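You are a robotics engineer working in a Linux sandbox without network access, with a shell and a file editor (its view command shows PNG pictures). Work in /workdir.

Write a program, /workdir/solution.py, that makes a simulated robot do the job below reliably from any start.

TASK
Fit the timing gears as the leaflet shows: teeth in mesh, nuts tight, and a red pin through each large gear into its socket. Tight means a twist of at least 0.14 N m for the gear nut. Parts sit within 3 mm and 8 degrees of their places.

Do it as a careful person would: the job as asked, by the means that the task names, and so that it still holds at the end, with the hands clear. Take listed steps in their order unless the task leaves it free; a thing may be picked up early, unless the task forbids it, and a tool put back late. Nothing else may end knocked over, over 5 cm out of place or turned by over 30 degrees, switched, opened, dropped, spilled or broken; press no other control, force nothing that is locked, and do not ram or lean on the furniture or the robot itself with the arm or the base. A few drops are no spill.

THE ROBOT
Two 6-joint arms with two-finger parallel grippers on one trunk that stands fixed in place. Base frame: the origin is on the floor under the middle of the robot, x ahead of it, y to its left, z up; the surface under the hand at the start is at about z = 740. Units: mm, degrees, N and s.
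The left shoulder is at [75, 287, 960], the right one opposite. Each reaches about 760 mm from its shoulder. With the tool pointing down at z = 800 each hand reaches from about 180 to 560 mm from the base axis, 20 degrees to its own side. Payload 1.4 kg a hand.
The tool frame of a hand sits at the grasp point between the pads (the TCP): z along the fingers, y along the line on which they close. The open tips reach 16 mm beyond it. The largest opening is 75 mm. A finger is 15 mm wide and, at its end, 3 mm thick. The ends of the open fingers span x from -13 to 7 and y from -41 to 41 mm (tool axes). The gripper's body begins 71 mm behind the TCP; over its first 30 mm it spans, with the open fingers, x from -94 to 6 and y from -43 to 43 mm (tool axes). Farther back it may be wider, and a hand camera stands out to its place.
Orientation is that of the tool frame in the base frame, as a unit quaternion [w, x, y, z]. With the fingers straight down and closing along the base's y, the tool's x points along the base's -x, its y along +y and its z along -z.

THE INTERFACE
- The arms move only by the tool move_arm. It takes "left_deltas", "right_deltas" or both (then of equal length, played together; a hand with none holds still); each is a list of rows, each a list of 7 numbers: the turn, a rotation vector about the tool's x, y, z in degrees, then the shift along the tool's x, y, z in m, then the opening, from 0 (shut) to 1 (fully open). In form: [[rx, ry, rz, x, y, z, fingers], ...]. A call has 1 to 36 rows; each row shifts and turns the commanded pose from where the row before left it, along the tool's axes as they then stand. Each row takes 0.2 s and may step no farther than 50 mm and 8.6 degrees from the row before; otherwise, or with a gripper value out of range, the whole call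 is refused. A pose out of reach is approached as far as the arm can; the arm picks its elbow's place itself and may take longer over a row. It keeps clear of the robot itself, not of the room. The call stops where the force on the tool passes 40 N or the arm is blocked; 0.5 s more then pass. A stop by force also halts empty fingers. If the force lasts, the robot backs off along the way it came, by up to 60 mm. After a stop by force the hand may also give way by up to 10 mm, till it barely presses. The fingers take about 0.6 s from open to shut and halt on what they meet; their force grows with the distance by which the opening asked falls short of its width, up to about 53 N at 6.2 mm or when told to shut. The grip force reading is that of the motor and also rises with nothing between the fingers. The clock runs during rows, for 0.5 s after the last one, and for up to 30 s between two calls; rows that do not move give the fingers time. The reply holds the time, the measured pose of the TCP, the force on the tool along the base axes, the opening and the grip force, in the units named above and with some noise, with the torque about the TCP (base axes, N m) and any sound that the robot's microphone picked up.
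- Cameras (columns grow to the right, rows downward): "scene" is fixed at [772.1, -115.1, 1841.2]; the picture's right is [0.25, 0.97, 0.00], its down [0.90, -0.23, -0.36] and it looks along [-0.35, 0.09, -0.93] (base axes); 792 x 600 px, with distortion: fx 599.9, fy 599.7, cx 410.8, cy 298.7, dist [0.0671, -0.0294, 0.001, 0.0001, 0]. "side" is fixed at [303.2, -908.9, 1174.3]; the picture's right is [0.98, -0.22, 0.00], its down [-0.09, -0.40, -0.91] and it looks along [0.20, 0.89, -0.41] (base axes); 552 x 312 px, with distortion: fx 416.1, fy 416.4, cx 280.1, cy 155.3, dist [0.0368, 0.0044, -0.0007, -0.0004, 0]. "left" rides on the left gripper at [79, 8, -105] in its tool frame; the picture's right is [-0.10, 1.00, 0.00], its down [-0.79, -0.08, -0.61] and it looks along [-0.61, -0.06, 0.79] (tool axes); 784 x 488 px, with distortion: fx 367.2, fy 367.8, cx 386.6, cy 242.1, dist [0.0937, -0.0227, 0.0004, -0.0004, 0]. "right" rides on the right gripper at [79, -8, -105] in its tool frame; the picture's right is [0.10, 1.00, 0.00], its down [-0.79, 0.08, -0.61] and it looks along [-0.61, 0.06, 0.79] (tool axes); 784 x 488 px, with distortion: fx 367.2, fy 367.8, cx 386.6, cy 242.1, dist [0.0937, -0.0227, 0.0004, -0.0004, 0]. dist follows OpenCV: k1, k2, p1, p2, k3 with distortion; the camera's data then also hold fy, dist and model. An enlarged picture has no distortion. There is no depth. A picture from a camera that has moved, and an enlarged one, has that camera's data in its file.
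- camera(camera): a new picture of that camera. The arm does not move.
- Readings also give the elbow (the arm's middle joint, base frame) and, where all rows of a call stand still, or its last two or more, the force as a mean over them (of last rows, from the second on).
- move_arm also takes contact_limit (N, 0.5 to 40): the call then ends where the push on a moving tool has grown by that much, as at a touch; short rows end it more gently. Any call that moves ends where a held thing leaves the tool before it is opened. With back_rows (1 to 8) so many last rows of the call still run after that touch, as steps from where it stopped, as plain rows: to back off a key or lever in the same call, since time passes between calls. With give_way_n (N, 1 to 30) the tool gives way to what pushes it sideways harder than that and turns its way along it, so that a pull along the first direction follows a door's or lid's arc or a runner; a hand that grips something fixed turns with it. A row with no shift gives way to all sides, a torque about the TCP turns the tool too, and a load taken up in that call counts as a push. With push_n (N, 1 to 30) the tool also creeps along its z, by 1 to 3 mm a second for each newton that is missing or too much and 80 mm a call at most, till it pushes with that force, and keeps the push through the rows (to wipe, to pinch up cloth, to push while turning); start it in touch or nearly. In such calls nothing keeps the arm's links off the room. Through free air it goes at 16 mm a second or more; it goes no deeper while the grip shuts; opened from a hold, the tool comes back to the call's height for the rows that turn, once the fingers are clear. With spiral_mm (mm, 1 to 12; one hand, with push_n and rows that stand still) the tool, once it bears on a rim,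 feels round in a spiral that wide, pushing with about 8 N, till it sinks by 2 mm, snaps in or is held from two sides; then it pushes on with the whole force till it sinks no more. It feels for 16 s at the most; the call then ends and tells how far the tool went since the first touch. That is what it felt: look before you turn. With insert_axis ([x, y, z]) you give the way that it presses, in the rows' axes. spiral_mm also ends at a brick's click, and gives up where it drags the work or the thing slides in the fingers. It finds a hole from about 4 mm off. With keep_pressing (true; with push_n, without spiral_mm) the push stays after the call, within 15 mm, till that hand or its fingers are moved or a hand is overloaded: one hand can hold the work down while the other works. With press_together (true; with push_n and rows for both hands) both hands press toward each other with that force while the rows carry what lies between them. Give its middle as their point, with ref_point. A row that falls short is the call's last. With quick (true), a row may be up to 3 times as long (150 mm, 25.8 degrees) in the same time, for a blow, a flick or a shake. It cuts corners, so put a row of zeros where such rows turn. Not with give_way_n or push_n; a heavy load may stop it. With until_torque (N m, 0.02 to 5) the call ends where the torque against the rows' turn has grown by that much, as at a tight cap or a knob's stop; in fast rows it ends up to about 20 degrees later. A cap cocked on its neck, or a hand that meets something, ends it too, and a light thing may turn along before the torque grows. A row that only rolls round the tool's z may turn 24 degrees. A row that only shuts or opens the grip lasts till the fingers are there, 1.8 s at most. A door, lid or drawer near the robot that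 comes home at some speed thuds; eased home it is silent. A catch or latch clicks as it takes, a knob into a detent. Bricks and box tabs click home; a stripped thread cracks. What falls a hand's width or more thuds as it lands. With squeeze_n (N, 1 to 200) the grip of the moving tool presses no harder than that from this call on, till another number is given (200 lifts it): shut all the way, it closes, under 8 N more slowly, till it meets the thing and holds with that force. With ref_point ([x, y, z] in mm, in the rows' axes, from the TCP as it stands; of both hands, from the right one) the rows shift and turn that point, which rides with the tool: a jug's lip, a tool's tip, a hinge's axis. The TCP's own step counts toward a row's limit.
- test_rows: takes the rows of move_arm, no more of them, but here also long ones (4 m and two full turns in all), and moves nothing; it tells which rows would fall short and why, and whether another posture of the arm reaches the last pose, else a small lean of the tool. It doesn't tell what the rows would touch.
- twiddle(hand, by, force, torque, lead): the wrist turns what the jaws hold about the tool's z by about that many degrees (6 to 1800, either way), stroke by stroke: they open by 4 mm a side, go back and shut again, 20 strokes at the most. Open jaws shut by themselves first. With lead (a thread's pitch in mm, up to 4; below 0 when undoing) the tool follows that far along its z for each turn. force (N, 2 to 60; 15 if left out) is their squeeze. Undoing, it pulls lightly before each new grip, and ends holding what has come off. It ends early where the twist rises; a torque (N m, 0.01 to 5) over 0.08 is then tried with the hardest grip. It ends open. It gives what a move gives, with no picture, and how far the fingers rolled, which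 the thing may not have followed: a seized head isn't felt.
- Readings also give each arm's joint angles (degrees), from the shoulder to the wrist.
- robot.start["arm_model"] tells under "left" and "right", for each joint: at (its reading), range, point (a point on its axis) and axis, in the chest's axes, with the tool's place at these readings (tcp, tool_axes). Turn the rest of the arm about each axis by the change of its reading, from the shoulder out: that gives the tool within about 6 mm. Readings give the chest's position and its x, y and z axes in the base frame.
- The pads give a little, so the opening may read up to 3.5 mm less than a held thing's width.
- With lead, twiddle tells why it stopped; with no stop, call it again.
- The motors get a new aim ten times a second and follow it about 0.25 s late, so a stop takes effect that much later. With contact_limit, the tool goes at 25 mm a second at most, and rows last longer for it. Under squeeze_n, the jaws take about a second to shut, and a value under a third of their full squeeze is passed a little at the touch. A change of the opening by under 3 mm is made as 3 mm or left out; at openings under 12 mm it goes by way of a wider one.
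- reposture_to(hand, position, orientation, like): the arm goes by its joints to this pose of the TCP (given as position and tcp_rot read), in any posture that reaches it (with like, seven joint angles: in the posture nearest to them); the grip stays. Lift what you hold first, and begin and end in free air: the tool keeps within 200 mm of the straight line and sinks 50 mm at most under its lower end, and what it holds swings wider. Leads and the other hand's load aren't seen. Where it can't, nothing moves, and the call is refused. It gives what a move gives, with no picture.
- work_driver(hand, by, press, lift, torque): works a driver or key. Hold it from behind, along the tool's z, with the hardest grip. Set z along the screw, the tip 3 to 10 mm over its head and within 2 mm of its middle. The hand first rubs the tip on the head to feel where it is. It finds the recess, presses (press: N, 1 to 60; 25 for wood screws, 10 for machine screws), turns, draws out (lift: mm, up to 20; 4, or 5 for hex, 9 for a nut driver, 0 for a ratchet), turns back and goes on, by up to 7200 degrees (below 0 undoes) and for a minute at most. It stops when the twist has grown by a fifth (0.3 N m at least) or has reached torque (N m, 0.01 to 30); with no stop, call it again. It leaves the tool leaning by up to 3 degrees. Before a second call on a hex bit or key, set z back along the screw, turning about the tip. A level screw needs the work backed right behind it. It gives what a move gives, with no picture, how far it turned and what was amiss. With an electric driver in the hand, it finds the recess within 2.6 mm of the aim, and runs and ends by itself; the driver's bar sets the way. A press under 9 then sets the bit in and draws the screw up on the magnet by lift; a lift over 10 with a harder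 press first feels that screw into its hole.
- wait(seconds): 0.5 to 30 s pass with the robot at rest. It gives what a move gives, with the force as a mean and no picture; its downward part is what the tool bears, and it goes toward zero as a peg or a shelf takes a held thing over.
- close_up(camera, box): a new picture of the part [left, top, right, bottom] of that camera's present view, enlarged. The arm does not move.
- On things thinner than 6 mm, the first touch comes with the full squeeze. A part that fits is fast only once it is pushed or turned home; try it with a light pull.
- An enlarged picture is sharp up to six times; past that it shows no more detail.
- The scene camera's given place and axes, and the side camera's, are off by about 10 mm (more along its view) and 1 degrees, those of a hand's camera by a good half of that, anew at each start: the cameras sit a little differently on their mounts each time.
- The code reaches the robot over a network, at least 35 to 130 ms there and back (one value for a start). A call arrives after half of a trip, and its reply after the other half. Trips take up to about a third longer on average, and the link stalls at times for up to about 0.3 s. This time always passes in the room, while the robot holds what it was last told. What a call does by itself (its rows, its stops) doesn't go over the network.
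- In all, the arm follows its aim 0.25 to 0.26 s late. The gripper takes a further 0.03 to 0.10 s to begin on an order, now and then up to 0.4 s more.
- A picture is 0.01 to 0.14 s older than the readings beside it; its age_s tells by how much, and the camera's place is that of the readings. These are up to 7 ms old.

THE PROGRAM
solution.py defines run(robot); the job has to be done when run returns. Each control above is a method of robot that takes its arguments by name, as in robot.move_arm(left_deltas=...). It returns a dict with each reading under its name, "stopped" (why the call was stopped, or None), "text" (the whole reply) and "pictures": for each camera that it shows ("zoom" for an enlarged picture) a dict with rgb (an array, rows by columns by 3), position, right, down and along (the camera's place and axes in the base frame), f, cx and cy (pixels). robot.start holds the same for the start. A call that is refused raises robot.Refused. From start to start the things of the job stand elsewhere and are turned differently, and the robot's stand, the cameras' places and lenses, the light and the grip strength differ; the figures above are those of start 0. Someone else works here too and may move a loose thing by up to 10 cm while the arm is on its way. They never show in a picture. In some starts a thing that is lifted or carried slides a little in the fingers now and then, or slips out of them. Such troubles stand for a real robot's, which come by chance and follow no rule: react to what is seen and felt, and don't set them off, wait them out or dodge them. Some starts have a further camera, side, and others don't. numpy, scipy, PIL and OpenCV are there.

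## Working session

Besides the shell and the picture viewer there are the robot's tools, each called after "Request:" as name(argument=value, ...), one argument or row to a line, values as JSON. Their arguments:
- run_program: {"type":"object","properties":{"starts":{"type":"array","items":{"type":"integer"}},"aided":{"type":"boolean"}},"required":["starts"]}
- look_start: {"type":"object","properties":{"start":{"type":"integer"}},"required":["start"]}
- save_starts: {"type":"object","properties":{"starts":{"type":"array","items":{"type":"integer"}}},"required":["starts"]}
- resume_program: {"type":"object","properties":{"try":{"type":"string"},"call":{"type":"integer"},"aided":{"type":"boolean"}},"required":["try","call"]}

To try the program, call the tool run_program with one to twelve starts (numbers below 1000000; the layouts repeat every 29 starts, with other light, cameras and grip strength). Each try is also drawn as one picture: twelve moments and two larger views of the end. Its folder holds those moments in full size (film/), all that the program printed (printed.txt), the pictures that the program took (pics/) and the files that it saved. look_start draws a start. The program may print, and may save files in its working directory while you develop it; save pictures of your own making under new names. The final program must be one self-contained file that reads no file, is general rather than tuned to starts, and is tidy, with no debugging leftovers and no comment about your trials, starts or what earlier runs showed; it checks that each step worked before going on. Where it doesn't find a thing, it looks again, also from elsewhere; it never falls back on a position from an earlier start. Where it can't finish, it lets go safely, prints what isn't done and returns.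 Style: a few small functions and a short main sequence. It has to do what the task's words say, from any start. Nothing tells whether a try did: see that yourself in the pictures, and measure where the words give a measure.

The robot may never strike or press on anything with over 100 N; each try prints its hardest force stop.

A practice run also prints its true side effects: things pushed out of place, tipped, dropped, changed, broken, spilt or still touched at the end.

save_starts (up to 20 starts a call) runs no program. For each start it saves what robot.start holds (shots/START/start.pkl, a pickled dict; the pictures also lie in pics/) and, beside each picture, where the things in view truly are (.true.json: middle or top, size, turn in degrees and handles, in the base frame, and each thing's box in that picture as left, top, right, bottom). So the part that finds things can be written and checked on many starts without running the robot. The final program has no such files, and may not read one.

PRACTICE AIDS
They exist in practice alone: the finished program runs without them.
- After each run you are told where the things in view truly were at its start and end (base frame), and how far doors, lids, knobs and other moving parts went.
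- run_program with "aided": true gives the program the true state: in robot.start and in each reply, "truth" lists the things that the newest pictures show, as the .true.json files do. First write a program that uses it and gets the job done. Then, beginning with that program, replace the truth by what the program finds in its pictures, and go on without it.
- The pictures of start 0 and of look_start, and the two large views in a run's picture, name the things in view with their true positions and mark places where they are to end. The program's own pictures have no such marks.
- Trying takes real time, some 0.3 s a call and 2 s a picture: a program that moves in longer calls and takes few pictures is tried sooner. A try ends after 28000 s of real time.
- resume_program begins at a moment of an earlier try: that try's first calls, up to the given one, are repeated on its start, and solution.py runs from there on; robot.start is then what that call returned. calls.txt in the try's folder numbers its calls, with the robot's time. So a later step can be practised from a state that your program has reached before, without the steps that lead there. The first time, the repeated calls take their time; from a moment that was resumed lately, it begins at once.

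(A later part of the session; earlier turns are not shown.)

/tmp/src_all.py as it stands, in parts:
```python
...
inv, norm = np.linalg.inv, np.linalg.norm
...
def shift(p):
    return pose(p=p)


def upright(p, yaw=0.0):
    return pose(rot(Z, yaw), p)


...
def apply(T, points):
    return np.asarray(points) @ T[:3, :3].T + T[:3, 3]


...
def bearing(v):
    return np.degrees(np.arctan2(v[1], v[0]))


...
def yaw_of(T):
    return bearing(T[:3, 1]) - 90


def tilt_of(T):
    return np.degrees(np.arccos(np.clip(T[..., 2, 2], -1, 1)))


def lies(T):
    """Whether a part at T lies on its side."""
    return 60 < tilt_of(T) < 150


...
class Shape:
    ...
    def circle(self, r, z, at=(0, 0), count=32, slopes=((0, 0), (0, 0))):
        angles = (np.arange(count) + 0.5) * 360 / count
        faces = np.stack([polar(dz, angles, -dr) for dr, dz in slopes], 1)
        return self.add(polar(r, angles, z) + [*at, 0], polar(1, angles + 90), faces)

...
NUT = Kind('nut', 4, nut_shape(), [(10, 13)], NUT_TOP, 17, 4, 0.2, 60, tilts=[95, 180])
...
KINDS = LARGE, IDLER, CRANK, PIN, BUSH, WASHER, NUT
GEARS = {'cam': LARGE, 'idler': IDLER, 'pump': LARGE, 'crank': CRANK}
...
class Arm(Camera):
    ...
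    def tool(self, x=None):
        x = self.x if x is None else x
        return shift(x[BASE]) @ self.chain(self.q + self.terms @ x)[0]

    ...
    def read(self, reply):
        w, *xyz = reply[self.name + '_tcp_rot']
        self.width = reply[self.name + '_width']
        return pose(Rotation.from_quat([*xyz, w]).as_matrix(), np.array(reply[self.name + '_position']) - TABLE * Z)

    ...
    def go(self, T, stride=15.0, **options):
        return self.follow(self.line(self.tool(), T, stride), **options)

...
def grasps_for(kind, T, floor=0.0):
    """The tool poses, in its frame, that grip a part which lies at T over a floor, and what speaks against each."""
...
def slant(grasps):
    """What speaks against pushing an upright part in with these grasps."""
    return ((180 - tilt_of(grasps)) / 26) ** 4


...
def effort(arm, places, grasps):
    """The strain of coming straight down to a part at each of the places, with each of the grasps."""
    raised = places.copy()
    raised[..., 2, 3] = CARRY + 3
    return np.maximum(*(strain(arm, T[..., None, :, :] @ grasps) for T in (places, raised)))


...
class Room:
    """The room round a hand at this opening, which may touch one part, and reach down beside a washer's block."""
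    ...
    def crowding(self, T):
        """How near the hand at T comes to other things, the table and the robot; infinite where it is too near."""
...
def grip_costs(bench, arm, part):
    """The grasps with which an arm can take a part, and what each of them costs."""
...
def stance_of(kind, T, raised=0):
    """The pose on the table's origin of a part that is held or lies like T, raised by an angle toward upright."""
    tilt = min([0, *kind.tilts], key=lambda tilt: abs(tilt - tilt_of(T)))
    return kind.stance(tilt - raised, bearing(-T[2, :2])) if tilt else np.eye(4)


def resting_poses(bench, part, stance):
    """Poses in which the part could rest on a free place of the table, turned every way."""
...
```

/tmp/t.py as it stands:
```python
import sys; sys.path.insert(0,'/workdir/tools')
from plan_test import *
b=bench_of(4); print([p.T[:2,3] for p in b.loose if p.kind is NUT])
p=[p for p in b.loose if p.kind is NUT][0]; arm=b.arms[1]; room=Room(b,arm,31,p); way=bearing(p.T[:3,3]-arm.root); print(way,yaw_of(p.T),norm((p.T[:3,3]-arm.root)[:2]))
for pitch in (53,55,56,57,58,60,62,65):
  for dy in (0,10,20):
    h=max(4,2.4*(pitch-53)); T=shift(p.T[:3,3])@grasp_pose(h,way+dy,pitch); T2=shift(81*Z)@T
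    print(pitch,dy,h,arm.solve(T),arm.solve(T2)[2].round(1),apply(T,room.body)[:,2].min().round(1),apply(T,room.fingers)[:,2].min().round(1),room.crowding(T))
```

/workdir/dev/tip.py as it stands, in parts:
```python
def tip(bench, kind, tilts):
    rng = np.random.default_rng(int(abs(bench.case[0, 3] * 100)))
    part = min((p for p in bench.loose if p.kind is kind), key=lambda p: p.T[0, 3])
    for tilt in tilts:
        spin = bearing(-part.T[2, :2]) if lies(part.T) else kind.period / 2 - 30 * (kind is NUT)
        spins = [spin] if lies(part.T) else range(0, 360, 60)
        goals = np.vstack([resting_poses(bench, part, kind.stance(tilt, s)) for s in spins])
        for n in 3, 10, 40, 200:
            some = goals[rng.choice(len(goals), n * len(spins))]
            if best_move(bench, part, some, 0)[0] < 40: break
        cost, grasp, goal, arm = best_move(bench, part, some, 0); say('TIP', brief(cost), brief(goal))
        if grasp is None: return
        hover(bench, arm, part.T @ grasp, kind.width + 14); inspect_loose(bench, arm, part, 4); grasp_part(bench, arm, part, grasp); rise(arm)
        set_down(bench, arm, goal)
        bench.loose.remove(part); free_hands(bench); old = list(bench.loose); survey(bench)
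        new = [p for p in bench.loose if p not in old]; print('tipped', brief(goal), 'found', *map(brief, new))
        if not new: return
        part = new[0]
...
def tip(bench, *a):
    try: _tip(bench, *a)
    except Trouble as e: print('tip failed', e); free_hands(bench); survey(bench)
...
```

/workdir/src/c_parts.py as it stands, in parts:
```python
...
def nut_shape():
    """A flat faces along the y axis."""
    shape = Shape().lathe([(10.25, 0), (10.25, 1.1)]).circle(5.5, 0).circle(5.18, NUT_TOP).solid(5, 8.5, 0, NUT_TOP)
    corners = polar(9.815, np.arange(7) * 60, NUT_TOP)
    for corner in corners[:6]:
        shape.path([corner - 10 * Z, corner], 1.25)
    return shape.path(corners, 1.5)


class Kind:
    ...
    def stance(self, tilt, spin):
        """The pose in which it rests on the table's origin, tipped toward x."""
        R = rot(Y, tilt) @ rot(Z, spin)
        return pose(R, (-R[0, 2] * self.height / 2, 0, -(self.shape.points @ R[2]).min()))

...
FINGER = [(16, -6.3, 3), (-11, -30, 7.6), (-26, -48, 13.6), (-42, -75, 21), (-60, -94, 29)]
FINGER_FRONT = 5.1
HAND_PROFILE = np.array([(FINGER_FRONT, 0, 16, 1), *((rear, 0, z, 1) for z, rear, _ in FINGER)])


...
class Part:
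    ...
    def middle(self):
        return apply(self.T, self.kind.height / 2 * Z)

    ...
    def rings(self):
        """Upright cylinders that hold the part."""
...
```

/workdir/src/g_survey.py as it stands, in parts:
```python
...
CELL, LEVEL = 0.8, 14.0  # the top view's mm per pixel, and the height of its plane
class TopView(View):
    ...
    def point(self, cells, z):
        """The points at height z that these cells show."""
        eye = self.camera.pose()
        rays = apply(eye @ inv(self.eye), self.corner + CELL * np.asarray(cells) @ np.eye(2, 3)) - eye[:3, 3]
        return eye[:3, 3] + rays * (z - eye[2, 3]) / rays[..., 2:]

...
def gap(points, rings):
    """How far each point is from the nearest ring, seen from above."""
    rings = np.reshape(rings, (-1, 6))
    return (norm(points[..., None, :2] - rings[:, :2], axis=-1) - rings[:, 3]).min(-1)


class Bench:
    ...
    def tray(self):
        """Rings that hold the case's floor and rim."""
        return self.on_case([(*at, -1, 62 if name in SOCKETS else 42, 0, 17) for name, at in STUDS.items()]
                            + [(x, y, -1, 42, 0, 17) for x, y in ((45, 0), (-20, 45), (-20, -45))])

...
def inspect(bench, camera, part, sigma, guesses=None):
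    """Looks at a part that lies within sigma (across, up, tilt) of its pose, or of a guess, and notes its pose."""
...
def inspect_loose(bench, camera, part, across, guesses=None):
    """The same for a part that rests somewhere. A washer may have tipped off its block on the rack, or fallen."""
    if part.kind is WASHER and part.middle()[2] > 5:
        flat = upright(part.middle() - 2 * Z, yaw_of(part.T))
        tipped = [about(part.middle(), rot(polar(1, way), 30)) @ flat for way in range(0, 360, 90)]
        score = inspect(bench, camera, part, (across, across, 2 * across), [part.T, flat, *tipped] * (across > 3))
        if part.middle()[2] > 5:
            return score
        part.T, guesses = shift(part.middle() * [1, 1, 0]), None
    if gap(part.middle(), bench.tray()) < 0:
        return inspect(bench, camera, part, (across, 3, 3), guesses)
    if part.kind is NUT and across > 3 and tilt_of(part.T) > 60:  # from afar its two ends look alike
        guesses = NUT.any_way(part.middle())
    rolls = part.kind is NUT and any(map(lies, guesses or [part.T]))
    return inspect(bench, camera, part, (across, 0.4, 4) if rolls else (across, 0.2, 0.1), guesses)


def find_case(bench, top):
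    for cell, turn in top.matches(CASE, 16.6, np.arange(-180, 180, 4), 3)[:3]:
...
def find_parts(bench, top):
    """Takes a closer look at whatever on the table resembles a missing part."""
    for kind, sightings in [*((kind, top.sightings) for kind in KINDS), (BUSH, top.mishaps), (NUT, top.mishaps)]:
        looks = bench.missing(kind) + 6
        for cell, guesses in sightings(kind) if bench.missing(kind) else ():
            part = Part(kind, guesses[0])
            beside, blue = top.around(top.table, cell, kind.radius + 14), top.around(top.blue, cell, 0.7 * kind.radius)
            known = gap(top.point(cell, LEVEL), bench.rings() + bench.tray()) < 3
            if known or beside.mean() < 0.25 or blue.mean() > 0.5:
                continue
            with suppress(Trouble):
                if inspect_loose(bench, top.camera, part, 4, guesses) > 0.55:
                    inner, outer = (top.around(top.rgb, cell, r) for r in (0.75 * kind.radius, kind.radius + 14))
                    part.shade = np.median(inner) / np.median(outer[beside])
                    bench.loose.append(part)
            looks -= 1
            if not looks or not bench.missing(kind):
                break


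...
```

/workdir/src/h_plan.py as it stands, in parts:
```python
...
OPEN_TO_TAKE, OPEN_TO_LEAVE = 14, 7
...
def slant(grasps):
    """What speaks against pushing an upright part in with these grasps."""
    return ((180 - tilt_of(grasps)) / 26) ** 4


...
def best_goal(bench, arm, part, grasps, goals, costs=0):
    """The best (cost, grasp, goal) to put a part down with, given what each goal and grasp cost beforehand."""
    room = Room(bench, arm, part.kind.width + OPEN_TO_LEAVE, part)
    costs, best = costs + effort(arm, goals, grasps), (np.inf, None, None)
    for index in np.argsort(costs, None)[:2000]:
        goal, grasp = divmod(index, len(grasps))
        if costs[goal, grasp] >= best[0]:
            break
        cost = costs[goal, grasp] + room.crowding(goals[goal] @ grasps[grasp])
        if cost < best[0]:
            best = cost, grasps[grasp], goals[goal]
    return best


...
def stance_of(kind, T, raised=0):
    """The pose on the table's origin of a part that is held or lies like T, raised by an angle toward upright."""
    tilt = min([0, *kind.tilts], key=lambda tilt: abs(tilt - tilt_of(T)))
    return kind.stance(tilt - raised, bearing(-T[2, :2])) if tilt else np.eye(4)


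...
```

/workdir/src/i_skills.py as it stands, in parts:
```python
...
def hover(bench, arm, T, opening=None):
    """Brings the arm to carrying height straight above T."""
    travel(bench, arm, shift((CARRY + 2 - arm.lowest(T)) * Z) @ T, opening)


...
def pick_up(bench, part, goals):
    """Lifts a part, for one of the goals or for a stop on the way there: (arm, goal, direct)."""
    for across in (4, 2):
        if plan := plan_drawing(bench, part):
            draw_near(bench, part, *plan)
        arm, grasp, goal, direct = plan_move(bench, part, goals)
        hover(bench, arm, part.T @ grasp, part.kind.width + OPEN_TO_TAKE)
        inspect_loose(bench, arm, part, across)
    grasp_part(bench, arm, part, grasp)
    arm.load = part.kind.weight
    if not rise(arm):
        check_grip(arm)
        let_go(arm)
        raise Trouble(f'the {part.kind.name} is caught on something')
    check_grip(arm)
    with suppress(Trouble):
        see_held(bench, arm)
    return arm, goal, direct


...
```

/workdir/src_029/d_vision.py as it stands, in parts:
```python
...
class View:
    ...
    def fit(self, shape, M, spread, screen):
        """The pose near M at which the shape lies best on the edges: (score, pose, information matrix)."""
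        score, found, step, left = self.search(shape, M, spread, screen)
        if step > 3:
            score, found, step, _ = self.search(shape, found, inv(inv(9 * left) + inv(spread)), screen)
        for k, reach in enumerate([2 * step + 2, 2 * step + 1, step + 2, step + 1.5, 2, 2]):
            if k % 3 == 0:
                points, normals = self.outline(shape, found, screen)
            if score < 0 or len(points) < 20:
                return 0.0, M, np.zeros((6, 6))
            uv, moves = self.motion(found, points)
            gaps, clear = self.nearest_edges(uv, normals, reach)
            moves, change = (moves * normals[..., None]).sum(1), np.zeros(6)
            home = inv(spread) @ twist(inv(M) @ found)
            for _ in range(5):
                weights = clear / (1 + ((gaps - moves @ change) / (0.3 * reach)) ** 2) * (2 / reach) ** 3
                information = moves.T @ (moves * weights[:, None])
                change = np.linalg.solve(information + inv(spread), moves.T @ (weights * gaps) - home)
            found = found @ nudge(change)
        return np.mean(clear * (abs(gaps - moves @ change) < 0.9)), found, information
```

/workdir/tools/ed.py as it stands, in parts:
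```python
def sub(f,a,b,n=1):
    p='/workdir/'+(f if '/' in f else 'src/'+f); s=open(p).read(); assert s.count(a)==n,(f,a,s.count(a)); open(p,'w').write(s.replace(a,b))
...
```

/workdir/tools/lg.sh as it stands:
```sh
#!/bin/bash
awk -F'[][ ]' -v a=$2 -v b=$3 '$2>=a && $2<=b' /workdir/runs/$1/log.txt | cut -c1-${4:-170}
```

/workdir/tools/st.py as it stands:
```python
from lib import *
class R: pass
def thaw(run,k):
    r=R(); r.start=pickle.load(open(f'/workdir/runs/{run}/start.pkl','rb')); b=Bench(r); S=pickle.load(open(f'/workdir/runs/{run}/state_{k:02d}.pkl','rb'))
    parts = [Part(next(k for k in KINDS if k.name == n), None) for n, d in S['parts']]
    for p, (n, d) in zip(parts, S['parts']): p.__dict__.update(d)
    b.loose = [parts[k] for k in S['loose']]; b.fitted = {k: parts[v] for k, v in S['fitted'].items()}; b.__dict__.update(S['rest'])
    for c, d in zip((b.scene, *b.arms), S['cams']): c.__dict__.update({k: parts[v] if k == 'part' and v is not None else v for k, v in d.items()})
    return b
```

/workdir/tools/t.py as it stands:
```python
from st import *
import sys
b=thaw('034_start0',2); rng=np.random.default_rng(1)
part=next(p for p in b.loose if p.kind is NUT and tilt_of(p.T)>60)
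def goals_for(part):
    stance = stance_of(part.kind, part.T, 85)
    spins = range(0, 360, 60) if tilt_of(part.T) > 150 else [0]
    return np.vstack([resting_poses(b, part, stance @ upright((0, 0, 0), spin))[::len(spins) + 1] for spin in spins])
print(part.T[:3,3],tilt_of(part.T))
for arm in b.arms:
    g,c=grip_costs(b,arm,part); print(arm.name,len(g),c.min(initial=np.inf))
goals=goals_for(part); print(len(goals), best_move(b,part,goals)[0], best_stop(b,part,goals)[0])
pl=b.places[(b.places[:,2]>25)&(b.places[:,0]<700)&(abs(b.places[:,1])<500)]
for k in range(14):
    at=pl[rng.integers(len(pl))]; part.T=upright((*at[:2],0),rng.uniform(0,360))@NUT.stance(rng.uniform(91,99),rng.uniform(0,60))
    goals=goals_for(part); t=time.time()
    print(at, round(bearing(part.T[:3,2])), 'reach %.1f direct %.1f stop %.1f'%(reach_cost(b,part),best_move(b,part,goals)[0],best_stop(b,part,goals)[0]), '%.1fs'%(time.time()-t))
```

```bash
cd /workdir/tools && cat > t2.py <<'E'
exec(open('t.py').read().split('print(part.T[:3,3]')[0])
goals=goals_for(part); print(goals[0])
stance=stance_of(NUT,part.T); G,F=grasps_for(NUT,stance)
arm=b.arms[0]
e=effort(arm,goals,G); ok=np.isfinite(e.min(0)); print(len(G),ok.sum())
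room=Room(b,arm,17+7,part)
for k in np.flatnonzero(ok)[::2]:
    j=e[:,k].argmin(); T=goals[j]@G[k]; S=stance@G[k]
    print('pick tilt %.0f roll %.0f | put tilt %.0f roll %.0f eff %.1f fing %.1f body %.1f crowd %.1f'%(180-tilt_of(S),np.degrees(S[2,1]),180-tilt_of(T),np.degrees(T[2,1]),e[j,k],apply(T,room.fingers)[:,2].min(),apply(T,room.body)[:,2].min(),room.crowding(T)), 'slant %.1f'%slant(G[k]))
E
python3 t2.py
```

```text
[[  -0.35   -0.92    0.17  327.23]
 [   0.94   -0.35    0.   -394.27]
 [   0.06    0.16    0.98    1.78]
 [   0.      0.      0.      1.  ]]
278 112
pick tilt 44 roll -20 | put tilt 45 roll -2 eff 4.2 fing 2.5 body 23.4 crowd 1.1 slant 19.6
pick tilt 23 roll -20 | put tilt 73 roll -2 eff 10.1 fing 1.7 body -53.6 crowd inf slant 102.4
pick tilt 21 roll -20 | put tilt 93 roll -2 eff 16.9 fing -2.7 body -102.4 crowd inf slant 243.4
pick tilt 31 roll -20 | put tilt 109 roll -2 eff 27.0 fing -22.3 body -132.0 crowd inf slant 434.2
pick tilt 51 roll 20 | put tilt 37 roll 2 eff 4.8 fing 2.1 body 17.3 crowd 0.0 slant 10.4
pick tilt 56 roll 20 | put tilt 32 roll 2 eff 4.0 fing 2.6 body 28.4 crowd inf slant 6.6
pick tilt 59 roll 20 | put tilt 28 roll 2 eff 3.5 fing 3.2 body 37.4 crowd 8.4 slant 4.4
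pick tilt 29 roll -15 | put tilt 60 roll -1 eff 6.9 fing 1.8 body -17.0 crowd inf slant 52.0
pick tilt 15 roll -15 | put tilt 85 roll -1 eff 13.9 fing 2.0 body -84.0 crowd inf slant 177.0
pick tilt 22 roll -15 | put tilt 101 roll -1 eff 20.8 fing -12.3 body -118.2 crowd inf slant 330.1
pick tilt 46 roll 15 | put tilt 41 roll 1 eff 5.5 fing 0.2 body 8.9 crowd 2.9 slant 14.6
pick tilt 53 roll 15 | put tilt 34 roll 1 eff 4.3 fing 2.5 body 24.5 crowd inf slant 8.1
pick tilt 56 roll 15 | put tilt 30 roll 1 eff 3.7 fing 2.9 body 33.4 crowd inf slant 5.5
pick tilt 41 roll -10 | put tilt 45 roll -1 eff 4.1 fing 2.6 body 23.8 crowd 0.0 slant 19.9
pick tilt 16 roll -10 | put tilt 73 roll -1 eff 10.1 fing 1.8 body -53.2 crowd inf slant 103.5
pick tilt 13 roll -10 | put tilt 93 roll -1 eff 17.1 fing -1.9 body -102.1 crowd inf slant 245.6
pick tilt 26 roll -10 | put tilt 109 roll -1 eff 29.2 fing -21.6 body -131.8 crowd inf slant 437.7
pick tilt 49 roll 10 | put tilt 37 roll 1 eff 4.7 fing 2.2 body 18.3 crowd inf slant 10.6
pick tilt 54 roll 10 | put tilt 32 roll 1 eff 4.0 fing 2.7 body 29.5 crowd inf slant 6.8
pick tilt 40 roll -5 | put tilt 45 roll -0 eff 4.0 fing 2.7 body 23.9 crowd 0.0 slant 20.0
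pick tilt 13 roll -5 | put tilt 73 roll -0 eff 10.2 fing 1.9 body -53.1 crowd inf slant 103.8
pick tilt 9 roll -5 | put tilt 93 roll -0 eff 17.3 fing -1.6 body -102.0 crowd inf slant 246.1
pick tilt 24 roll -5 | put tilt 109 roll -0 eff 40.4 fing -21.3 body -131.8 crowd inf slant 438.5
pick tilt 48 roll 5 | put tilt 37 roll 0 eff 4.7 fing 2.3 body 18.7 crowd 0.0 slant 10.7
pick tilt 53 roll 5 | put tilt 32 roll 0 eff 4.0 fing 2.8 body 29.9 crowd inf slant 6.8
pick tilt 40 roll 0 | put tilt 45 roll -0 eff 4.0 fing 2.7 body 23.8 crowd 0.0 slant 20.0
pick tilt 12 roll -0 | put tilt 73 roll -0 eff 10.2 fing 1.9 body -53.1 crowd inf slant 103.9
pick tilt 8 roll -0 | put tilt 93 roll -0 eff 17.4 fing -1.3 body -102.0 crowd inf slant 246.3
pick tilt 24 roll -0 | put tilt 109 roll -0 eff 28.7 fing -21.0 body -131.8 crowd inf slant 438.8
pick tilt 48 roll 0 | put tilt 37 roll -0 eff 4.7 fing 2.3 body 19.0 crowd 0.0 slant 10.7
pick tilt 53 roll 0 | put tilt 32 roll -0 eff 4.0 fing 2.9 body 30.2 crowd inf slant 6.8
pick tilt 40 roll 5 | put tilt 45 roll 0 eff 4.0 fing 2.7 body 23.8 crowd 0.0 slant 20.0
pick tilt 13 roll 5 | put tilt 73 roll 0 eff 10.2 fing 1.9 body -53.1 crowd inf slant 103.8
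pick tilt 9 roll 5 | put tilt 93 roll 0 eff 17.2 fing -1.6 body -102.0 crowd inf slant 246.1
pick tilt 24 roll 5 | put tilt 109 roll 0 eff 29.4 fing -21.3 body -131.8 crowd inf slant 438.5
pick tilt 48 roll -5 | put tilt 37 roll -0 eff 4.7 fing 2.3 body 18.7 crowd 0.0 slant 10.7
pick tilt 53 roll -5 | put tilt 32 roll -0 eff 4.0 fing 2.8 body 29.9 crowd 0.0 slant 6.8
pick tilt 41 roll 10 | put tilt 45 roll 1 eff 4.0 fing 2.6 body 23.7 crowd 0.0 slant 19.9
pick tilt 16 roll 10 | put tilt 73 roll 1 eff 10.2 fing 1.8 body -53.2 crowd inf slant 103.5
pick tilt 13 roll 10 | put tilt 93 roll 1 eff 17.1 fing -1.9 body -102.1 crowd inf slant 245.6
pick tilt 26 roll 10 | put tilt 109 roll 1 eff 35.3 fing -21.6 body -131.9 crowd inf slant 437.7
pick tilt 49 roll -10 | put tilt 37 roll -1 eff 4.7 fing 2.2 body 18.3 crowd 0.0 slant 10.6
pick tilt 54 roll -10 | put tilt 32 roll -1 eff 4.0 fing 2.7 body 29.5 crowd 0.0 slant 6.8
pick tilt 42 roll 15 | put tilt 45 roll 1 eff 4.0 fing 2.5 body 23.5 crowd 0.0 slant 19.8
pick tilt 19 roll 15 | put tilt 73 roll 1 eff 10.2 fing 1.7 body -53.4 crowd inf slant 103.0
pick tilt 17 roll 15 | put tilt 93 roll 1 eff 17.0 fing -2.3 body -102.2 crowd inf slant 244.6
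pick tilt 28 roll 15 | put tilt 109 roll 1 eff 28.1 fing -21.9 body -131.9 crowd inf slant 436.2
pick tilt 50 roll -15 | put tilt 37 roll -1 eff 4.8 fing 2.2 body 17.9 crowd 0.0 slant 10.5
pick tilt 54 roll -15 | put tilt 32 roll -1 eff 4.0 fing 2.7 body 29.0 crowd 0.0 slant 6.7
pick tilt 58 roll -15 | put tilt 28 roll -1 eff 3.5 fing 3.3 body 38.0 crowd 0.0 slant 4.5
pick tilt 32 roll 20 | put tilt 60 roll 2 eff 7.0 fing 1.8 body -17.4 crowd inf slant 51.7
pick tilt 20 roll 20 | put tilt 85 roll 2 eff 13.9 fing 2.0 body -84.3 crowd inf slant 176.0
pick tilt 25 roll 20 | put tilt 101 roll 2 eff 20.7 fing -12.7 body -118.5 crowd inf slant 328.5
pick tilt 47 roll -20 | put tilt 41 roll -2 eff 5.5 fing -0.1 body 8.4 crowd 0.0 slant 14.5
pick tilt 54 roll -20 | put tilt 34 roll -2 eff 4.3 fing 2.4 body 24.0 crowd 0.0 slant 8.0
pick tilt 57 roll -20 | put tilt 30 roll -2 eff 3.7 fing 2.8 body 32.9 crowd 0.0 slant 5.5
```

```bash
cd /workdir/tools && python3 - <<'E'
from ed import *
sub('c_parts.py','''HAND_PROFILE = np.array([(FINGER_FRONT, 0, 16, 1), *((rear, 0, z, 1) for z, rear, _ in FINGER)])
''','''# What stands out farthest, seen from the side: the camera, the fingertips and the fingers' backs.
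HAND_PROFILE = np.array([(99, 0, -116, 1), (FINGER_FRONT, 0, 16, 1), *((rear, 0, z, 1) for z, rear, _ in FINGER)])
''')
sub('h_plan.py','''    for index in np.argsort(costs, None)[:2000]:
''','''    ranks = np.unique(np.geomspace(1, np.isfinite(costs).sum() + 1.0, 4000).astype(int))[:-1] - 1
    for index in np.argsort(costs, None)[ranks]:  # all of the cheap ones, and a sample of the others
''')
sub('d_vision.py','''        return np.mean(clear * (abs(gaps - moves @ change) < 0.9)), found, information''','''        tolerance = max(0.9, 0.13 * self.f / norm(found[:3, 3]))
        return np.mean(clear * (abs(gaps - moves @ change) < tolerance)), found, information''')
sub('c_parts.py',".circle(5.5, 0)",".circle(6, 0)")
sub('g_survey.py','''            known = gap(top.point(cell, LEVEL), bench.rings() + bench.tray()) < 3
            if known or beside.mean() < 0.25 or blue.mean() > 0.5:
                continue
            with suppress(Trouble):
                if inspect_loose(bench, top.camera, part, 4, guesses) > 0.55:
''','''            known = bench.rings() + bench.tray()
            if gap(top.point(cell, LEVEL), known) < 3 or beside.mean() < 0.25 or blue.mean() > 0.5:
                continue
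            with suppress(Trouble):
                if inspect_loose(bench, top.camera, part, 4, guesses) > 0.55 and gap(part.middle(), known) > 3:
''')
sub('i_skills.py','''        hover(bench, arm, part.T @ grasp, part.kind.width + OPEN_TO_TAKE)
        inspect_loose(bench, arm, part, across)
''','''        hover(bench, arm, part.T @ grasp, part.kind.width + OPEN_TO_TAKE)
        if tilt_of(arm.tool()) < 138:  # from up here the camera would look past the part
            arm.go(shift(48 * Z) @ part.T @ grasp)
        inspect_loose(bench, arm, part, across)
''')
E
python3 t.py; ./lg.sh 034_start9 0 135 150 | grep -v "poor\|TROUBLE" | head -50
```

```text
[408.98 -52.64   9.86] 90.84163429327825
left 104 1.387440663746923
right 165 3.092730485911024
276 inf inf
[ 473.54 -442.66   72.  ] -18 reach 1.2 direct inf stop inf 0.8s
[473.54 428.44  48.  ] 112 reach 3.2 direct inf stop inf 0.9s
[376.75  89.68  38.36] -162 reach 1.4 direct 18.1 stop inf 1.8s
[425.15 186.47  59.96] -166 reach 1.0 direct 18.6 stop inf 1.3s
[328.36 234.86  72.  ] 163 reach 0.8 direct inf stop 32.4 1.1s
[376.75 331.65  64.73] 73 reach 1.6 direct 39.4 stop inf 1.5s
[ 328.36 -152.29   62.36] 175 reach 1.2 direct inf stop inf 0.9s
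[376.75 234.86  98.36] -99 reach 2.5 direct 22.5 stop 25.3 1.1s
[ 618.73 -491.05  103.13] -11 reach 3.2 direct inf stop 27.1 0.7s
[328.36 476.83  69.53] -136 reach 0.8 direct 21.7 stop inf 1.4s
[618.73  -7.11  48.  ] 14 reach 5.2 direct inf stop 46.7 1.0s
[667.12 -55.51  84.  ] 22 reach 9.4 direct inf stop inf 0.9s
[ 376.76 -249.08   59.96] 94 reach 2.2 direct 20.1 stop inf 2.3s
[521.94 380.04  84.  ] -176 reach 1.4 direct 29.6 stop 21.7 0.7s
[0 t0]  ===== 0 get_ready real 0 cpu 0
[0 t0]  > free_hands 
[3 t14]  > search 
[3 t14]   > survey 
[12 t14]    case scene 0.85 innov [ 0.24 -0.64  1.39]
[12 t14]    case scene 0.85 innov [-0.04 -0.02 -0.01]
[13 t14]    inspect scene large gear@(587.7 -473.9 -0.1 y4.9 t0.1) 0.94
[14 t14]    inspect scene large gear@(440.0 322.1 -0.0 y172.1 t0.1) 0.71
[15 t14]    inspect scene idler gear@(707.7 419.1 -0.0 y2.9 t0.0) 0.54
[17 t14]    inspect scene crank gear@(311.2 -80.2 -0.0 y1.6 t0.0) 0.89
[18 t14]    inspect scene pin@(354.5 -451.2 -0.0 y-0.0 t0.0) 0.86
[19 t14]    inspect scene pin@(677.8 -345.9 -0.0 y-0.0 t0.0) 0.86
[20 t14]    inspect scene bush@(289.1 24.9 -0.0 y0.0 t0.0) 0.83
[21 t14]    inspect scene washer@(465.5 -218.4 12.3 y88.4 t2.1) 0.80
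[22 t14]    inspect scene washer@(464.5 -281.8 12.3 y90.4 t2.0) 0.78
[23 t14]    inspect scene washer@(464.4 -337.6 12.5 y89.8 t2.6) 0.77
[24 t14]    inspect scene washer@(464.9 -170.7 12.8 y87.2 t1.1) 0.82
[25 t14]    inspect scene nut@(525.5 -339.0 0.0 y12.3 t0.0) 0.67
[26 t14]    inspect scene nut@(311.6 -161.1 0.0 y24.3 t0.0) 0.79
[27 t14]    inspect scene nut@(340.2 -337.7 0.0 y18.4 t0.0) 0.74
[28 t14]    inspect scene nut@(420.2 -335.9 0.0 y17.3 t0.0) 0.72
[28 t14]   survey missing [('idler gear', 1)] clutter 698 places 122 shades [np.float64(0.68), np.float64(1.14)]
[106 t116]   inspect left idler gear@(708.8 415.8 -0.0 y-0.1 t0.0) 0.89
[106 t116]  > calibrate  left
[108 t118]   held 0.94 moved [ 0. -0.  0. -0. -0. -0.]
[110 t120]   held 0.92 moved [-0.04 -0.02  0.01 -0.   -0.   -0.  ]
[113 t126]   case left 0.85 innov [ 1.54 -1.66  0.37]
[117 t133]   case left 0.83 innov [0.12 2.64 0.78]
[120 t138]   case left 0.80 innov [-0.03  0.02 -0.16]
[123 t142]   case left 0.84 innov [0.12 0.08 0.23]
[123 t142]  calibrate left base [-3.87 -2.57  0.5 ] zero [ 0.89  0.3  -0.38 -0.79  2.92  3.24] mount [ 3.87  2.28 -4.52  0.55 -0.37 -0.03]
[123 t142]  > calibrate  right
[126 t145]   held 0.96 moved [ 0.  0. -0.  0. -0.  0.]
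[128 t146]   held 0.91 moved [ 0.01  0.01 -0.01  0.   -0.    0.  ]
[134 t165]   case right 0.77 innov [ 3.36 -9.5  -0.21]
```

```bash
cd /workdir/tools && cat > t2.py <<'E'
exec(open('t.py').read().split('print(part.T[:3,3]')[0])
goals=goals_for(part)
for arm in b.arms:
    G,c=grip_costs(b,arm,part); e=effort(arm,goals,G); print(arm.name,len(G),np.isfinite(e).sum(), 'pick tilts',np.unique(np.round(180-tilt_of(part.T@G))))
stance=stance_of(NUT,part.T); G,F=grasps_for(NUT,stance); stops=resting_poses(b,part,stance)
print(stance, part.T)
for arm in b.arms:
    l=effort(arm, stops, G) + F + effort(arm, goals, G).min(0); print(np.isfinite(l).sum(), l.min())
    G2,c=grip_costs(b,arm,part); e=effort(arm,stops,G2); print(np.isfinite(e).sum())
    k=np.argmin(c); T=stops[10]@G2[k]; print(T, (T[2]@HAND_PROFILE.T), ((part.T@G2[k])[2]@HAND_PROFILE.T))
E
python3 t2.py
```

```text
left 104 71 pick tilts [ 0.  5.  8.  9. 10. 13. 16. 17. 19. 21. 22. 24. 25. 26. 28. 30. 31. 33. 35. 36. 38. 40. 41. 42. 44. 45. 46. 47. 48. 49. 50. 51. 52. 53. 54. 55. 56. 57. 59.]
right 165 0 pick tilts [ 0.  5.  8.  9. 10. 12. 13. 15. 16. 17. 19. 20. 21. 22. 23. 24. 25. 26. 27. 28. 29. 30. 31. 32. 33. 35. 36. 38. 40. 41. 42. 44. 45. 46. 47. 48. 49. 50. 51. 52. 53. 54. 55. 56. 57.]
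[[ 0.03  0.08  1.   -6.48]
 [ 0.94 -0.35  0.    0.  ]
 [ 0.35  0.93 -0.09 10.7 ]
 [ 0.    0.    0.    1.  ]] [[  0.65   0.26  -0.71 408.98]
 [  0.67   0.24   0.7  -52.64]
 [  0.35  -0.94  -0.01   9.86]
 [  0.     0.     0.     1.  ]]
8086 9.18789261101617
0
[[   0.17   -0.75    0.64  320.21]
 [   0.98    0.06   -0.2  -343.76]
 [   0.11    0.66    0.74    0.65]
 [   0.      0.      0.      1.  ]] [-74.67  13.13  11.86 -10.88 -24.05 -38.96 -54.48] [106.27   5.27   8.41  40.9   60.28  83.1  105.64]
6378 9.130971836756386
0
[[  -0.01   -0.75    0.66  320.76]
 [   1.      0.06    0.08 -347.29]
 [  -0.1     0.66    0.75    1.59]
 [   0.      0.      0.      1.  ]] [-94.68  13.03  14.15  -3.67 -13.1  -22.39 -33.96] [137.27   5.27   5.27  32.27  47.27  63.27  81.27]
```

```bash
cd /workdir/tools && python3 - <<'E'
from ed import *
sub('h_plan.py','kind.stance(tilt - raised, bearing(-T[2, :2]))','kind.stance(tilt - raised, -bearing(-T[2, :2]))')
sub('dev/tip.py','spin = bearing(-part.T[2, :2])','spin = -bearing(-part.T[2, :2])')
sub('g_survey.py','''                if inspect_loose(bench, top.camera, part, 4, guesses) > 0.55 and gap(part.middle(), known) > 3:
''','''                score = inspect_loose(bench, top.camera, part, 4, guesses)
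                if (score > 0.55 or kind in GEARS.values()) and gap(part.middle(), known) > 3:
''')
E
python3 t.py; sed -e "s/NUT.stance(rng.uniform(91,99),rng.uniform(0,60))/NUT.stance(rng.uniform(178,180),rng.uniform(0,60))/; s/range(14)/range(8)/" t.py > t2.py; python3 t2.py | tail -8
```

```text
[408.98 -52.64   9.86] 90.84163429327825
left 104 1.387440663746923
right 165 3.092730485911024
276 13.838602189915324 21.138267930738596
[ 473.54 -442.66   72.  ] -18 reach 1.2 direct inf stop 21.9 0.8s
[473.54 428.44  48.  ] 112 reach 3.2 direct 26.5 stop 22.9 0.8s
[376.75  89.68  38.36] -162 reach 1.4 direct 16.4 stop 21.0 1.1s
[425.15 186.47  59.96] -166 reach 1.0 direct 16.4 stop 20.6 0.8s
[328.36 234.86  72.  ] 163 reach 0.8 direct inf stop 20.4 0.8s
[376.75 331.65  64.73] 73 reach 1.6 direct 37.2 stop 22.2 1.0s
[ 328.36 -152.29   62.36] 175 reach 1.2 direct inf stop 20.8 1.0s
[376.75 234.86  98.36] -99 reach 2.5 direct 21.8 stop 22.1 1.2s
[ 618.73 -491.05  103.13] -11 reach 3.2 direct inf stop 26.8 0.7s
[328.36 476.83  69.53] -136 reach 0.8 direct 20.0 stop 20.5 0.9s
[618.73  -7.11  48.  ] 14 reach 5.2 direct inf stop 30.6 0.8s
[667.12 -55.51  84.  ] 22 reach 9.4 direct inf stop 35.2 0.7s
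[ 376.76 -249.08   59.96] 94 reach 2.2 direct 19.4 stop 22.9 1.3s
[521.94 380.04  84.  ] -176 reach 1.4 direct 29.3 stop 21.0 0.7s
[ 473.54 -442.66   72.  ] -18 reach 1.1 direct 525.9 stop 515.5 2.6s
[473.54 428.44  48.  ] 112 reach 1.2 direct 513.2 stop 515.7 2.4s
[376.75  89.68  38.36] -162 reach 0.9 direct 512.1 stop 515.2 3.0s
[425.15 186.47  59.96] -166 reach 0.9 direct 511.9 stop 515.1 3.8s
[328.36 234.86  72.  ] 163 reach 0.8 direct 512.5 stop 515.1 2.7s
[376.75 331.65  64.73] 73 reach 0.8 direct 515.6 stop 515.2 2.2s
[ 328.36 -152.29   62.36] 175 reach 0.8 direct 513.7 stop 515.1 2.8s
[376.75 234.86  98.36] -99 reach 0.8 direct 512.9 stop 515.3 2.5s
```

```bash
cd /workdir/tools && python3 - <<'E'
from ed import *
sub('h_plan.py','''    return ((180 - tilt_of(grasps)) / 26) ** 4''','''    return np.minimum((180 - tilt_of(grasps)) / 26, 2.4) ** 4''')
sub('g_survey.py','''    rolls = part.kind is NUT and any(map(lies, guesses or [part.T]))
    return inspect(bench, camera, part, (across, 0.4, 4) if rolls else (across, 0.2, 0.1), guesses)''','''    rolls = part.kind is NUT and any(map(lies, guesses or [part.T]))
    score = inspect(bench, camera, part, (across, 0.4, 4) if rolls else (across, 0.2, 0.1), guesses)
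    if not lies(part.T):
        part.T = upright(part.middle() * [1, 1, 0], yaw_of(part.T)) @ part.kind.stance(180 * (part.T[2, 2] < 0), 0)
    return score''')
E
python3 t2.py | tail -4; python3 - <<'E'
from lib import *
for k in KINDS: print(k.name, k.stance(0,0)[:3,3])
E
```

```text
[328.36 234.86  72.  ] 163 reach 0.8 direct 42.8 stop 46.9 2.3s
[376.75 331.65  64.73] 73 reach 0.8 direct 43.8 stop 47.0 2.4s
[ 328.36 -152.29   62.36] 175 reach 0.8 direct 42.4 stop 46.9 2.8s
[376.75 234.86  98.36] -99 reach 0.8 direct 42.6 stop 47.0 2.5s
large gear [ -0.   0. -11.]
idler gear [ -0.   0. -11.]
crank gear [ -0.   0. -11.]
pin [-0.  0. -0.]
bush [-0.   0.  -0.6]
washer [-0.  0. -0.]
nut [-0.  0. -0.]
```

```bash
cd /workdir/tools && python3 - <<'E'
from ed import *
sub('c_parts.py','-(self.shape.points @ R[2]).min()))','-(self.shape.points @ R[2]).min(initial=0)))')
sub('g_survey.py','''    if not lies(part.T):
        part.T = upright(part.middle() * [1, 1, 0], yaw_of(part.T)) @ part.kind.stance(180 * (part.T[2, 2] < 0), 0)''','''    if rolls and not lies(part.T):
        part.T = upright(part.middle() * [1, 1, 0], yaw_of(part.T)) @ NUT.stance(180 * (part.T[2, 2] < 0), 0)''')
E
cd ..; tools/build.sh z wrap.py tip.py
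```

```text
(no output)
```

Request:
run_program(
  starts=[0,3,9,12],
)

```text
start 0: the program ran to its end; ended at 397 s after 252 calls; force stops 0; side effects: none; picture: runs/035_start0/film.png
truly, at the start (base frame, mm): idler bush middle [323.0, 100.0, 752.0], turned 169.0 degrees; idler gear middle [454.0, 524.0, 752.0], turned 163.0 degrees; gear washer middle [465.0, -166.0, 754.0], turned -90.0 degrees; crank gear middle [344.0, 425.0, 752.0], turned -1.0 degrees; gear washer middle [465.0, -222.0, 754.0], turned -90.0 degrees; cam gear middle [501.0, 278.0, 752.0], turned 61.0 degrees; gear washer middle [465.0, -278.0, 754.0], turned -90.0 degrees; pump gear middle [591.0, -187.0, 752.0], turned -115.0 degrees; gear washer middle [465.0, -334.0, 754.0], turned -90.0 degrees; timing pin middle [699.0, -402.0, 766.0], turned -101.0 degrees; timing pin middle [396.0, -121.0, 766.0], turned 157.0 degrees; gear nut middle [359.0, -167.0, 746.0], turned 82.0 degrees; gear nut middle [407.0, -268.0, 746.0], turned 20.0 degrees; gear nut middle [703.0, -186.0, 746.0], turned 102.0 degrees; gear nut middle [425.0, -386.0, 746.0], turned 141.0 degrees; timing case middle [475.0, 52.0, 771.0], turned -90.0 degrees
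truly, at the end (base frame, mm): idler bush middle [323.0, 100.0, 752.0], turned 169.0 degrees; idler gear middle [454.0, 524.0, 752.0], turned 163.0 degrees; gear washer middle [465.0, -166.0, 754.0], turned -90.0 degrees; crank gear middle [344.0, 425.0, 752.0], turned -1.0 degrees; gear washer middle [465.0, -222.0, 754.0], turned -90.0 degrees; cam gear middle [501.0, 278.0, 752.0], turned 61.0 degrees; gear washer middle [465.0, -278.0, 754.0], turned -90.0 degrees; pump gear middle [591.0, -187.0, 752.0], turned -115.0 degrees; gear washer middle [465.0, -334.0, 754.0], turned -90.0 degrees; timing pin middle [699.0, -402.0, 766.0], turned -101.0 degrees; timing pin middle [396.0, -121.0, 766.0], turned 157.0 degrees; gear nut middle [315.0, -229.0, 746.0], turned 59.0 degrees; gear nut middle [407.0, -268.0, 746.0], turned 20.0 degrees; gear nut middle [703.0, -186.0, 746.0], turned 102.0 degrees; gear nut middle [425.0, -386.0, 746.0], turned 141.0 degrees
tipped (352.5 -39.2 10.2 y86.5 t88.0) found nut@(352.0 -40.6 10.0 y92.3 t92.3)
tipped (328.4 283.5 13.0 y141.9 t178.0) found nut@(331.4 279.0 12.7 y-97.3 t180.0)
raised nut@(320.7 -46.6 9.7 y-44.2 t88.3)
raised nut@(328.2 -249.8 0.0 y-90.3 t0.0)
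end 3 calls 252 real 338

start 3: the program ran to its end; ended at 379 s after 261 calls; force stops 0; side effects: none; picture: runs/035_start3/film.png
truly, at the start (base frame, mm): idler bush middle [319.0, 77.0, 752.0], turned 133.0 degrees; idler gear middle [569.0, 343.0, 752.0], turned 172.0 degrees; gear washer middle [415.0, -316.0, 754.0], turned -90.0 degrees; crank gear middle [341.0, 273.0, 752.0], turned 162.0 degrees; gear washer middle [415.0, -372.0, 754.0], turned -90.0 degrees; cam gear middle [485.0, 131.0, 752.0], turned -7.0 degrees; gear washer middle [415.0, -428.0, 754.0], turned -90.0 degrees; pump gear middle [571.0, -358.0, 752.0], turned 180.0 degrees; gear washer middle [415.0, -484.0, 754.0], turned -90.0 degrees; timing pin middle [569.0, -170.0, 766.0], turned -127.0 degrees; timing pin middle [698.0, -426.0, 766.0], turned -27.0 degrees; gear nut middle [334.0, -459.0, 746.0], turned -52.0 degrees; gear nut middle [324.0, -299.0, 746.0], turned -152.0 degrees; gear nut middle [277.0, -516.0, 746.0], turned 179.0 degrees; gear nut middle [486.0, -277.0, 746.0], turned -60.0 degrees; timing case middle [425.0, -98.0, 771.0], turned -90.0 degrees
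truly, at the end (base frame, mm): idler bush middle [319.0, 77.0, 752.0], turned 133.0 degrees; idler gear middle [569.0, 343.0, 752.0], turned 172.0 degrees; gear washer middle [415.0, -316.0, 754.0], turned -90.0 degrees; crank gear middle [341.0, 273.0, 752.0], turned 162.0 degrees; gear washer middle [415.0, -372.0, 754.0], turned -90.0 degrees; cam gear middle [485.0, 131.0, 752.0], turned -7.0 degrees; gear washer middle [415.0, -428.0, 754.0], turned -90.0 degrees; pump gear middle [571.0, -358.0, 752.0], turned 180.0 degrees; gear washer middle [415.0, -484.0, 754.0], turned -90.0 degrees; timing pin middle [569.0, -170.0, 766.0], turned -127.0 degrees; timing pin middle [698.0, -426.0, 766.0], turned -27.0 degrees; gear nut middle [334.0, -459.0, 746.0], turned -52.0 degrees; gear nut middle [324.0, -299.0, 746.0], turned -152.0 degrees; gear nut middle [284.0, 381.0, 746.0], turned 117.0 degrees; gear nut middle [486.0, -277.0, 746.0], turned -60.0 degrees
tipped (380.9 -242.5 10.2 y86.5 t88.0) found nut@(381.2 -241.6 10.7 y96.6 t99.1)
tipped (280.9 -200.2 12.9 y75.0 t178.0) found nut@(287.0 -199.8 12.7 y-104.6 t180.0)
T2[173] the nut is not where it should be
raised nut@(283.5 227.9 10.0 y-90.0 t92.9)
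raised nut@(279.0 379.5 0.0 y88.7 t0.0)
end 3 calls 261 real 340

start 9: the program ran to its end; ended at 215 s after 147 calls; force stops 0; side effects: none; picture: runs/035_start9/film.png
truly, at the start (base frame, mm): idler bush middle [288.0, 29.0, 752.0], turned -114.0 degrees; idler gear middle [708.0, 426.0, 752.0], turned 19.0 degrees; gear washer middle [465.0, -166.0, 754.0], turned -90.0 degrees; crank gear middle [311.0, -76.0, 752.0], turned 79.0 degrees; gear washer middle [466.0, -214.0, 754.0], turned -90.0 degrees; cam gear middle [439.0, 328.0, 752.0], turned 172.0 degrees; gear washer middle [465.0, -278.0, 754.0], turned -90.0 degrees; pump gear middle [589.0, -471.0, 752.0], turned 5.0 degrees; gear washer middle [465.0, -334.0, 754.0], turned -90.0 degrees; timing pin middle [679.0, -342.0, 766.0], turned 126.0 degrees; timing pin middle [355.0, -449.0, 766.0], turned 107.0 degrees; gear nut middle [311.0, -158.0, 746.0], turned -126.0 degrees; gear nut middle [341.0, -335.0, 746.0], turned 50.0 degrees; gear nut middle [527.0, -336.0, 746.0], turned -77.0 degrees; gear nut middle [421.0, -333.0, 746.0], turned 168.0 degrees; timing case middle [475.0, 52.0, 771.0], turned -90.0 degrees
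truly, at the end (base frame, mm): idler bush middle [288.0, 29.0, 752.0], turned -114.0 degrees; idler gear middle [708.0, 426.0, 752.0], turned 19.0 degrees; gear washer middle [465.0, -166.0, 754.0], turned -90.0 degrees; crank gear middle [311.0, -76.0, 752.0], turned 79.0 degrees; gear washer middle [466.0, -214.0, 754.0], turned -90.0 degrees; cam gear middle [439.0, 328.0, 752.0], turned 172.0 degrees; gear washer middle [465.0, -278.0, 754.0], turned -90.0 degrees; pump gear middle [589.0, -471.0, 752.0], turned 5.0 degrees; gear washer middle [465.0, -334.0, 754.0], turned -90.0 degrees; timing pin middle [679.0, -342.0, 766.0], turned 126.0 degrees; timing pin middle [355.0, -449.0, 766.0], turned 107.0 degrees; gear nut middle [284.0, -237.0, 746.0], turned 28.0 degrees; gear nut middle [341.0, -335.0, 746.0], turned 50.0 degrees; gear nut middle [527.0, -336.0, 746.0], turned -77.0 degrees; gear nut middle [421.0, -333.0, 746.0], turned 168.0 degrees
tipped (389.1 -280.2 10.2 y3.5 t88.0) found nut@(391.6 -270.8 10.5 y-75.9 t96.8)
raised nut@(280.1 -242.2 0.0 y177.6 t0.0)
end 3 calls 147 real 190

start 12: the program ran to its end; ended at 249 s after 188 calls; force stops 3, the hardest at 46 N; side effects: none; picture: runs/035_start12/film.png
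truly, at the start (base frame, mm): idler bush middle [280.0, 111.0, 752.0], turned 55.0 degrees; idler gear middle [406.0, 161.0, 752.0], turned -68.0 degrees; gear washer middle [415.0, -266.0, 754.0], turned -90.0 degrees; crank gear middle [405.0, 365.0, 752.0], turned 6.0 degrees; gear washer middle [416.0, -319.0, 754.0], turned -91.0 degrees; cam gear middle [545.0, 180.0, 752.0], turned 72.0 degrees; gear washer middle [415.0, -378.0, 754.0], turned -90.0 degrees; pump gear middle [545.0, -285.0, 752.0], turned -166.0 degrees; gear washer middle [416.0, -440.0, 754.0], turned -87.0 degrees; timing pin middle [460.0, -396.0, 766.0], turned -2.0 degrees; timing pin middle [302.0, -294.0, 766.0], turned -149.0 degrees; gear nut middle [306.0, -356.0, 746.0], turned -115.0 degrees; gear nut middle [295.0, -75.0, 746.0], turned 146.0 degrees; gear nut middle [281.0, -454.0, 746.0], turned 166.0 degrees; gear nut middle [605.0, -433.0, 746.0], turned -91.0 degrees; timing case middle [425.0, -48.0, 771.0], turned -90.0 degrees
truly, at the end (base frame, mm): idler bush middle [280.0, 111.0, 752.0], turned 55.0 degrees; idler gear middle [406.0, 161.0, 752.0], turned -68.0 degrees; gear washer middle [415.0, -266.0, 754.0], turned -90.0 degrees; crank gear middle [405.0, 365.0, 752.0], turned 6.0 degrees; gear washer middle [416.0, -319.0, 754.0], turned -91.0 degrees; cam gear middle [545.0, 180.0, 752.0], turned 72.0 degrees; gear washer middle [415.0, -378.0, 754.0], turned -90.0 degrees; pump gear middle [545.0, -285.0, 752.0], turned -166.0 degrees; gear washer middle [416.0, -440.0, 754.0], turned -87.0 degrees; timing pin middle [460.0, -396.0, 766.0], turned -2.0 degrees; timing pin middle [339.0, -295.0, 747.0], turned -92.0 degrees; gear nut middle [306.0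, -356.0, 746.0], turned -115.0 degrees; gear nut middle [295.0, -75.0, 746.0], turned 146.0 degrees; gear nut middle [245.0, 285.0, 746.0], turned -20.0 degrees; gear nut middle [605.0, -433.0, 746.0], turned -91.0 degrees
tipped (231.4 -204.0 10.2 y90.0 t88.0) found nut@(237.0 -206.1 10.2 y94.2 t94.3)
tip failed the fingers don't get round the nut
raised nut@(238.6 283.7 0.0 y129.2 t0.0)
end 3 calls 188 real 231
```

```bash
cd /workdir/tools && ./lg.sh 035_start12 100 188 260 | grep -v "inspect scene" | head -50
```

```text
[108 t135]   poor fit 0.28 (470.8 -411.6 0.0 y48.0 t0.0)
[108 t135]   TROUBLE in inspect the nut is not where it should be
[109 t135]   poor fit 0.23 (187.3 -42.3 0.0 y12.0 t0.0)
[109 t135]   TROUBLE in inspect the nut is not where it should be
[110 t135]   poor fit 0.35 (518.7 -437.7 0.0 y30.0 t0.0)
[110 t135]   TROUBLE in inspect the nut is not where it should be
[111 t135]   poor fit 0.37 (517.0 -388.1 0.0 y30.0 t0.0)
[111 t135]   TROUBLE in inspect the nut is not where it should be
[113 t135]  survey missing [] clutter 694 places 176 shades [np.float64(1.19), np.float64(0.5)]
[113 t135]  TIP 24.96 (672.6 -345.9 13.0 y-82.8 t178.0)
[116 t154]  inspect right nut@(232.8 -206.2 9.8 y89.3 t90.6) 0.67
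[119 t159]  inspect right nut@(232.8 -205.9 9.3 y83.9 t86.5) 0.53
[122 t164]  !! stopped in row 5 (right hand): the force on the tool passed its limit at 42 N (the readings are from after the stop); the commanded pose is now the measured one
[123 t165]  !! stopped in row 5 (right hand): the force on the tool passed its limit at 43 N (the readings are from after the stop); the commanded pose is now the measured one
[124 t167]  !! stopped in row 5 (right hand): the force on the tool passed its limit at 46 N (the readings are from after the stop); the commanded pose is now the measured one
[124 t167]  TROUBLE in grasp_part the fingers don't get round the nut
[124 t167]  > free_hands 
[126 t176]  > survey 
[131 t176]   poor fit 0.05 (302.2 -298.0 -0.0 y-0.0 t0.0)
[131 t176]   TROUBLE in inspect the pin is not where it should be
[150 t176]  survey missing [] clutter 694 places 177 shades [np.float64(1.19), np.float64(0.5)]
[150 t176]  ===== 2 raise_all real 178 cpu 23
[150 t176]  > stand_up  nut@(236.9 -205.6 9.6 y88.2 t89.8)
[150 t176]   plan_drawing None
[150 t176]   plan_move left pick (238.2 -187.9 19.1 y-91.4 t124.8) goal (237.9 283.1 1.8 y128.1 t10.0) tool (244.1 283.9 20.9 y4.9 t155.2) direct True
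[157 t197]   inspect left nut@(234.4 -208.5 10.1 y88.6 t89.2) 0.51
[157 t197]   plan_drawing None
[157 t197]   plan_move left pick (236.3 -191.2 20.5 y-90.4 t126.3) goal (237.9 283.1 1.8 y128.1 t10.0) tool (244.9 284.8 20.8 y9.4 t153.6) direct True
[163 t208]   inspect left nut@(233.3 -210.1 10.2 y87.7 t88.5) 0.48
[166 t211]   inspect left nut@(232.8 -209.4 10.2 y84.6 t87.0) 0.53
[172 t217]   grasp_part width 16.0 off [ 1.22 -0.79 -0.86  0.06  0.44 -0.24]
[175 t220]   held 0.65 moved [-0.98  0.17 -1.2   0.26 -0.6   0.35]
[175 t220]   held 0.71 moved [-0.91  0.14 -1.78  0.86 -2.97  0.57]
[175 t220]   > set_down  left (237.9 283.1 1.8 y128.1 t10.0)
[180 t232]    held 0.72 moved [-0.25 -0.07  0.38  0.51 -0.35 -0.02]
[182 t236]    press 0.7 n1 at (-191.1 338.2 0.0 y128.2 t10.5) F [-0.9, -0.3, -0.4]
[187 t241]   inspect left nut@(238.7 283.7 -0.3 y129.2 t0.6) 0.75
[187 t241]  > free_hands 
[188 t249]  END
```

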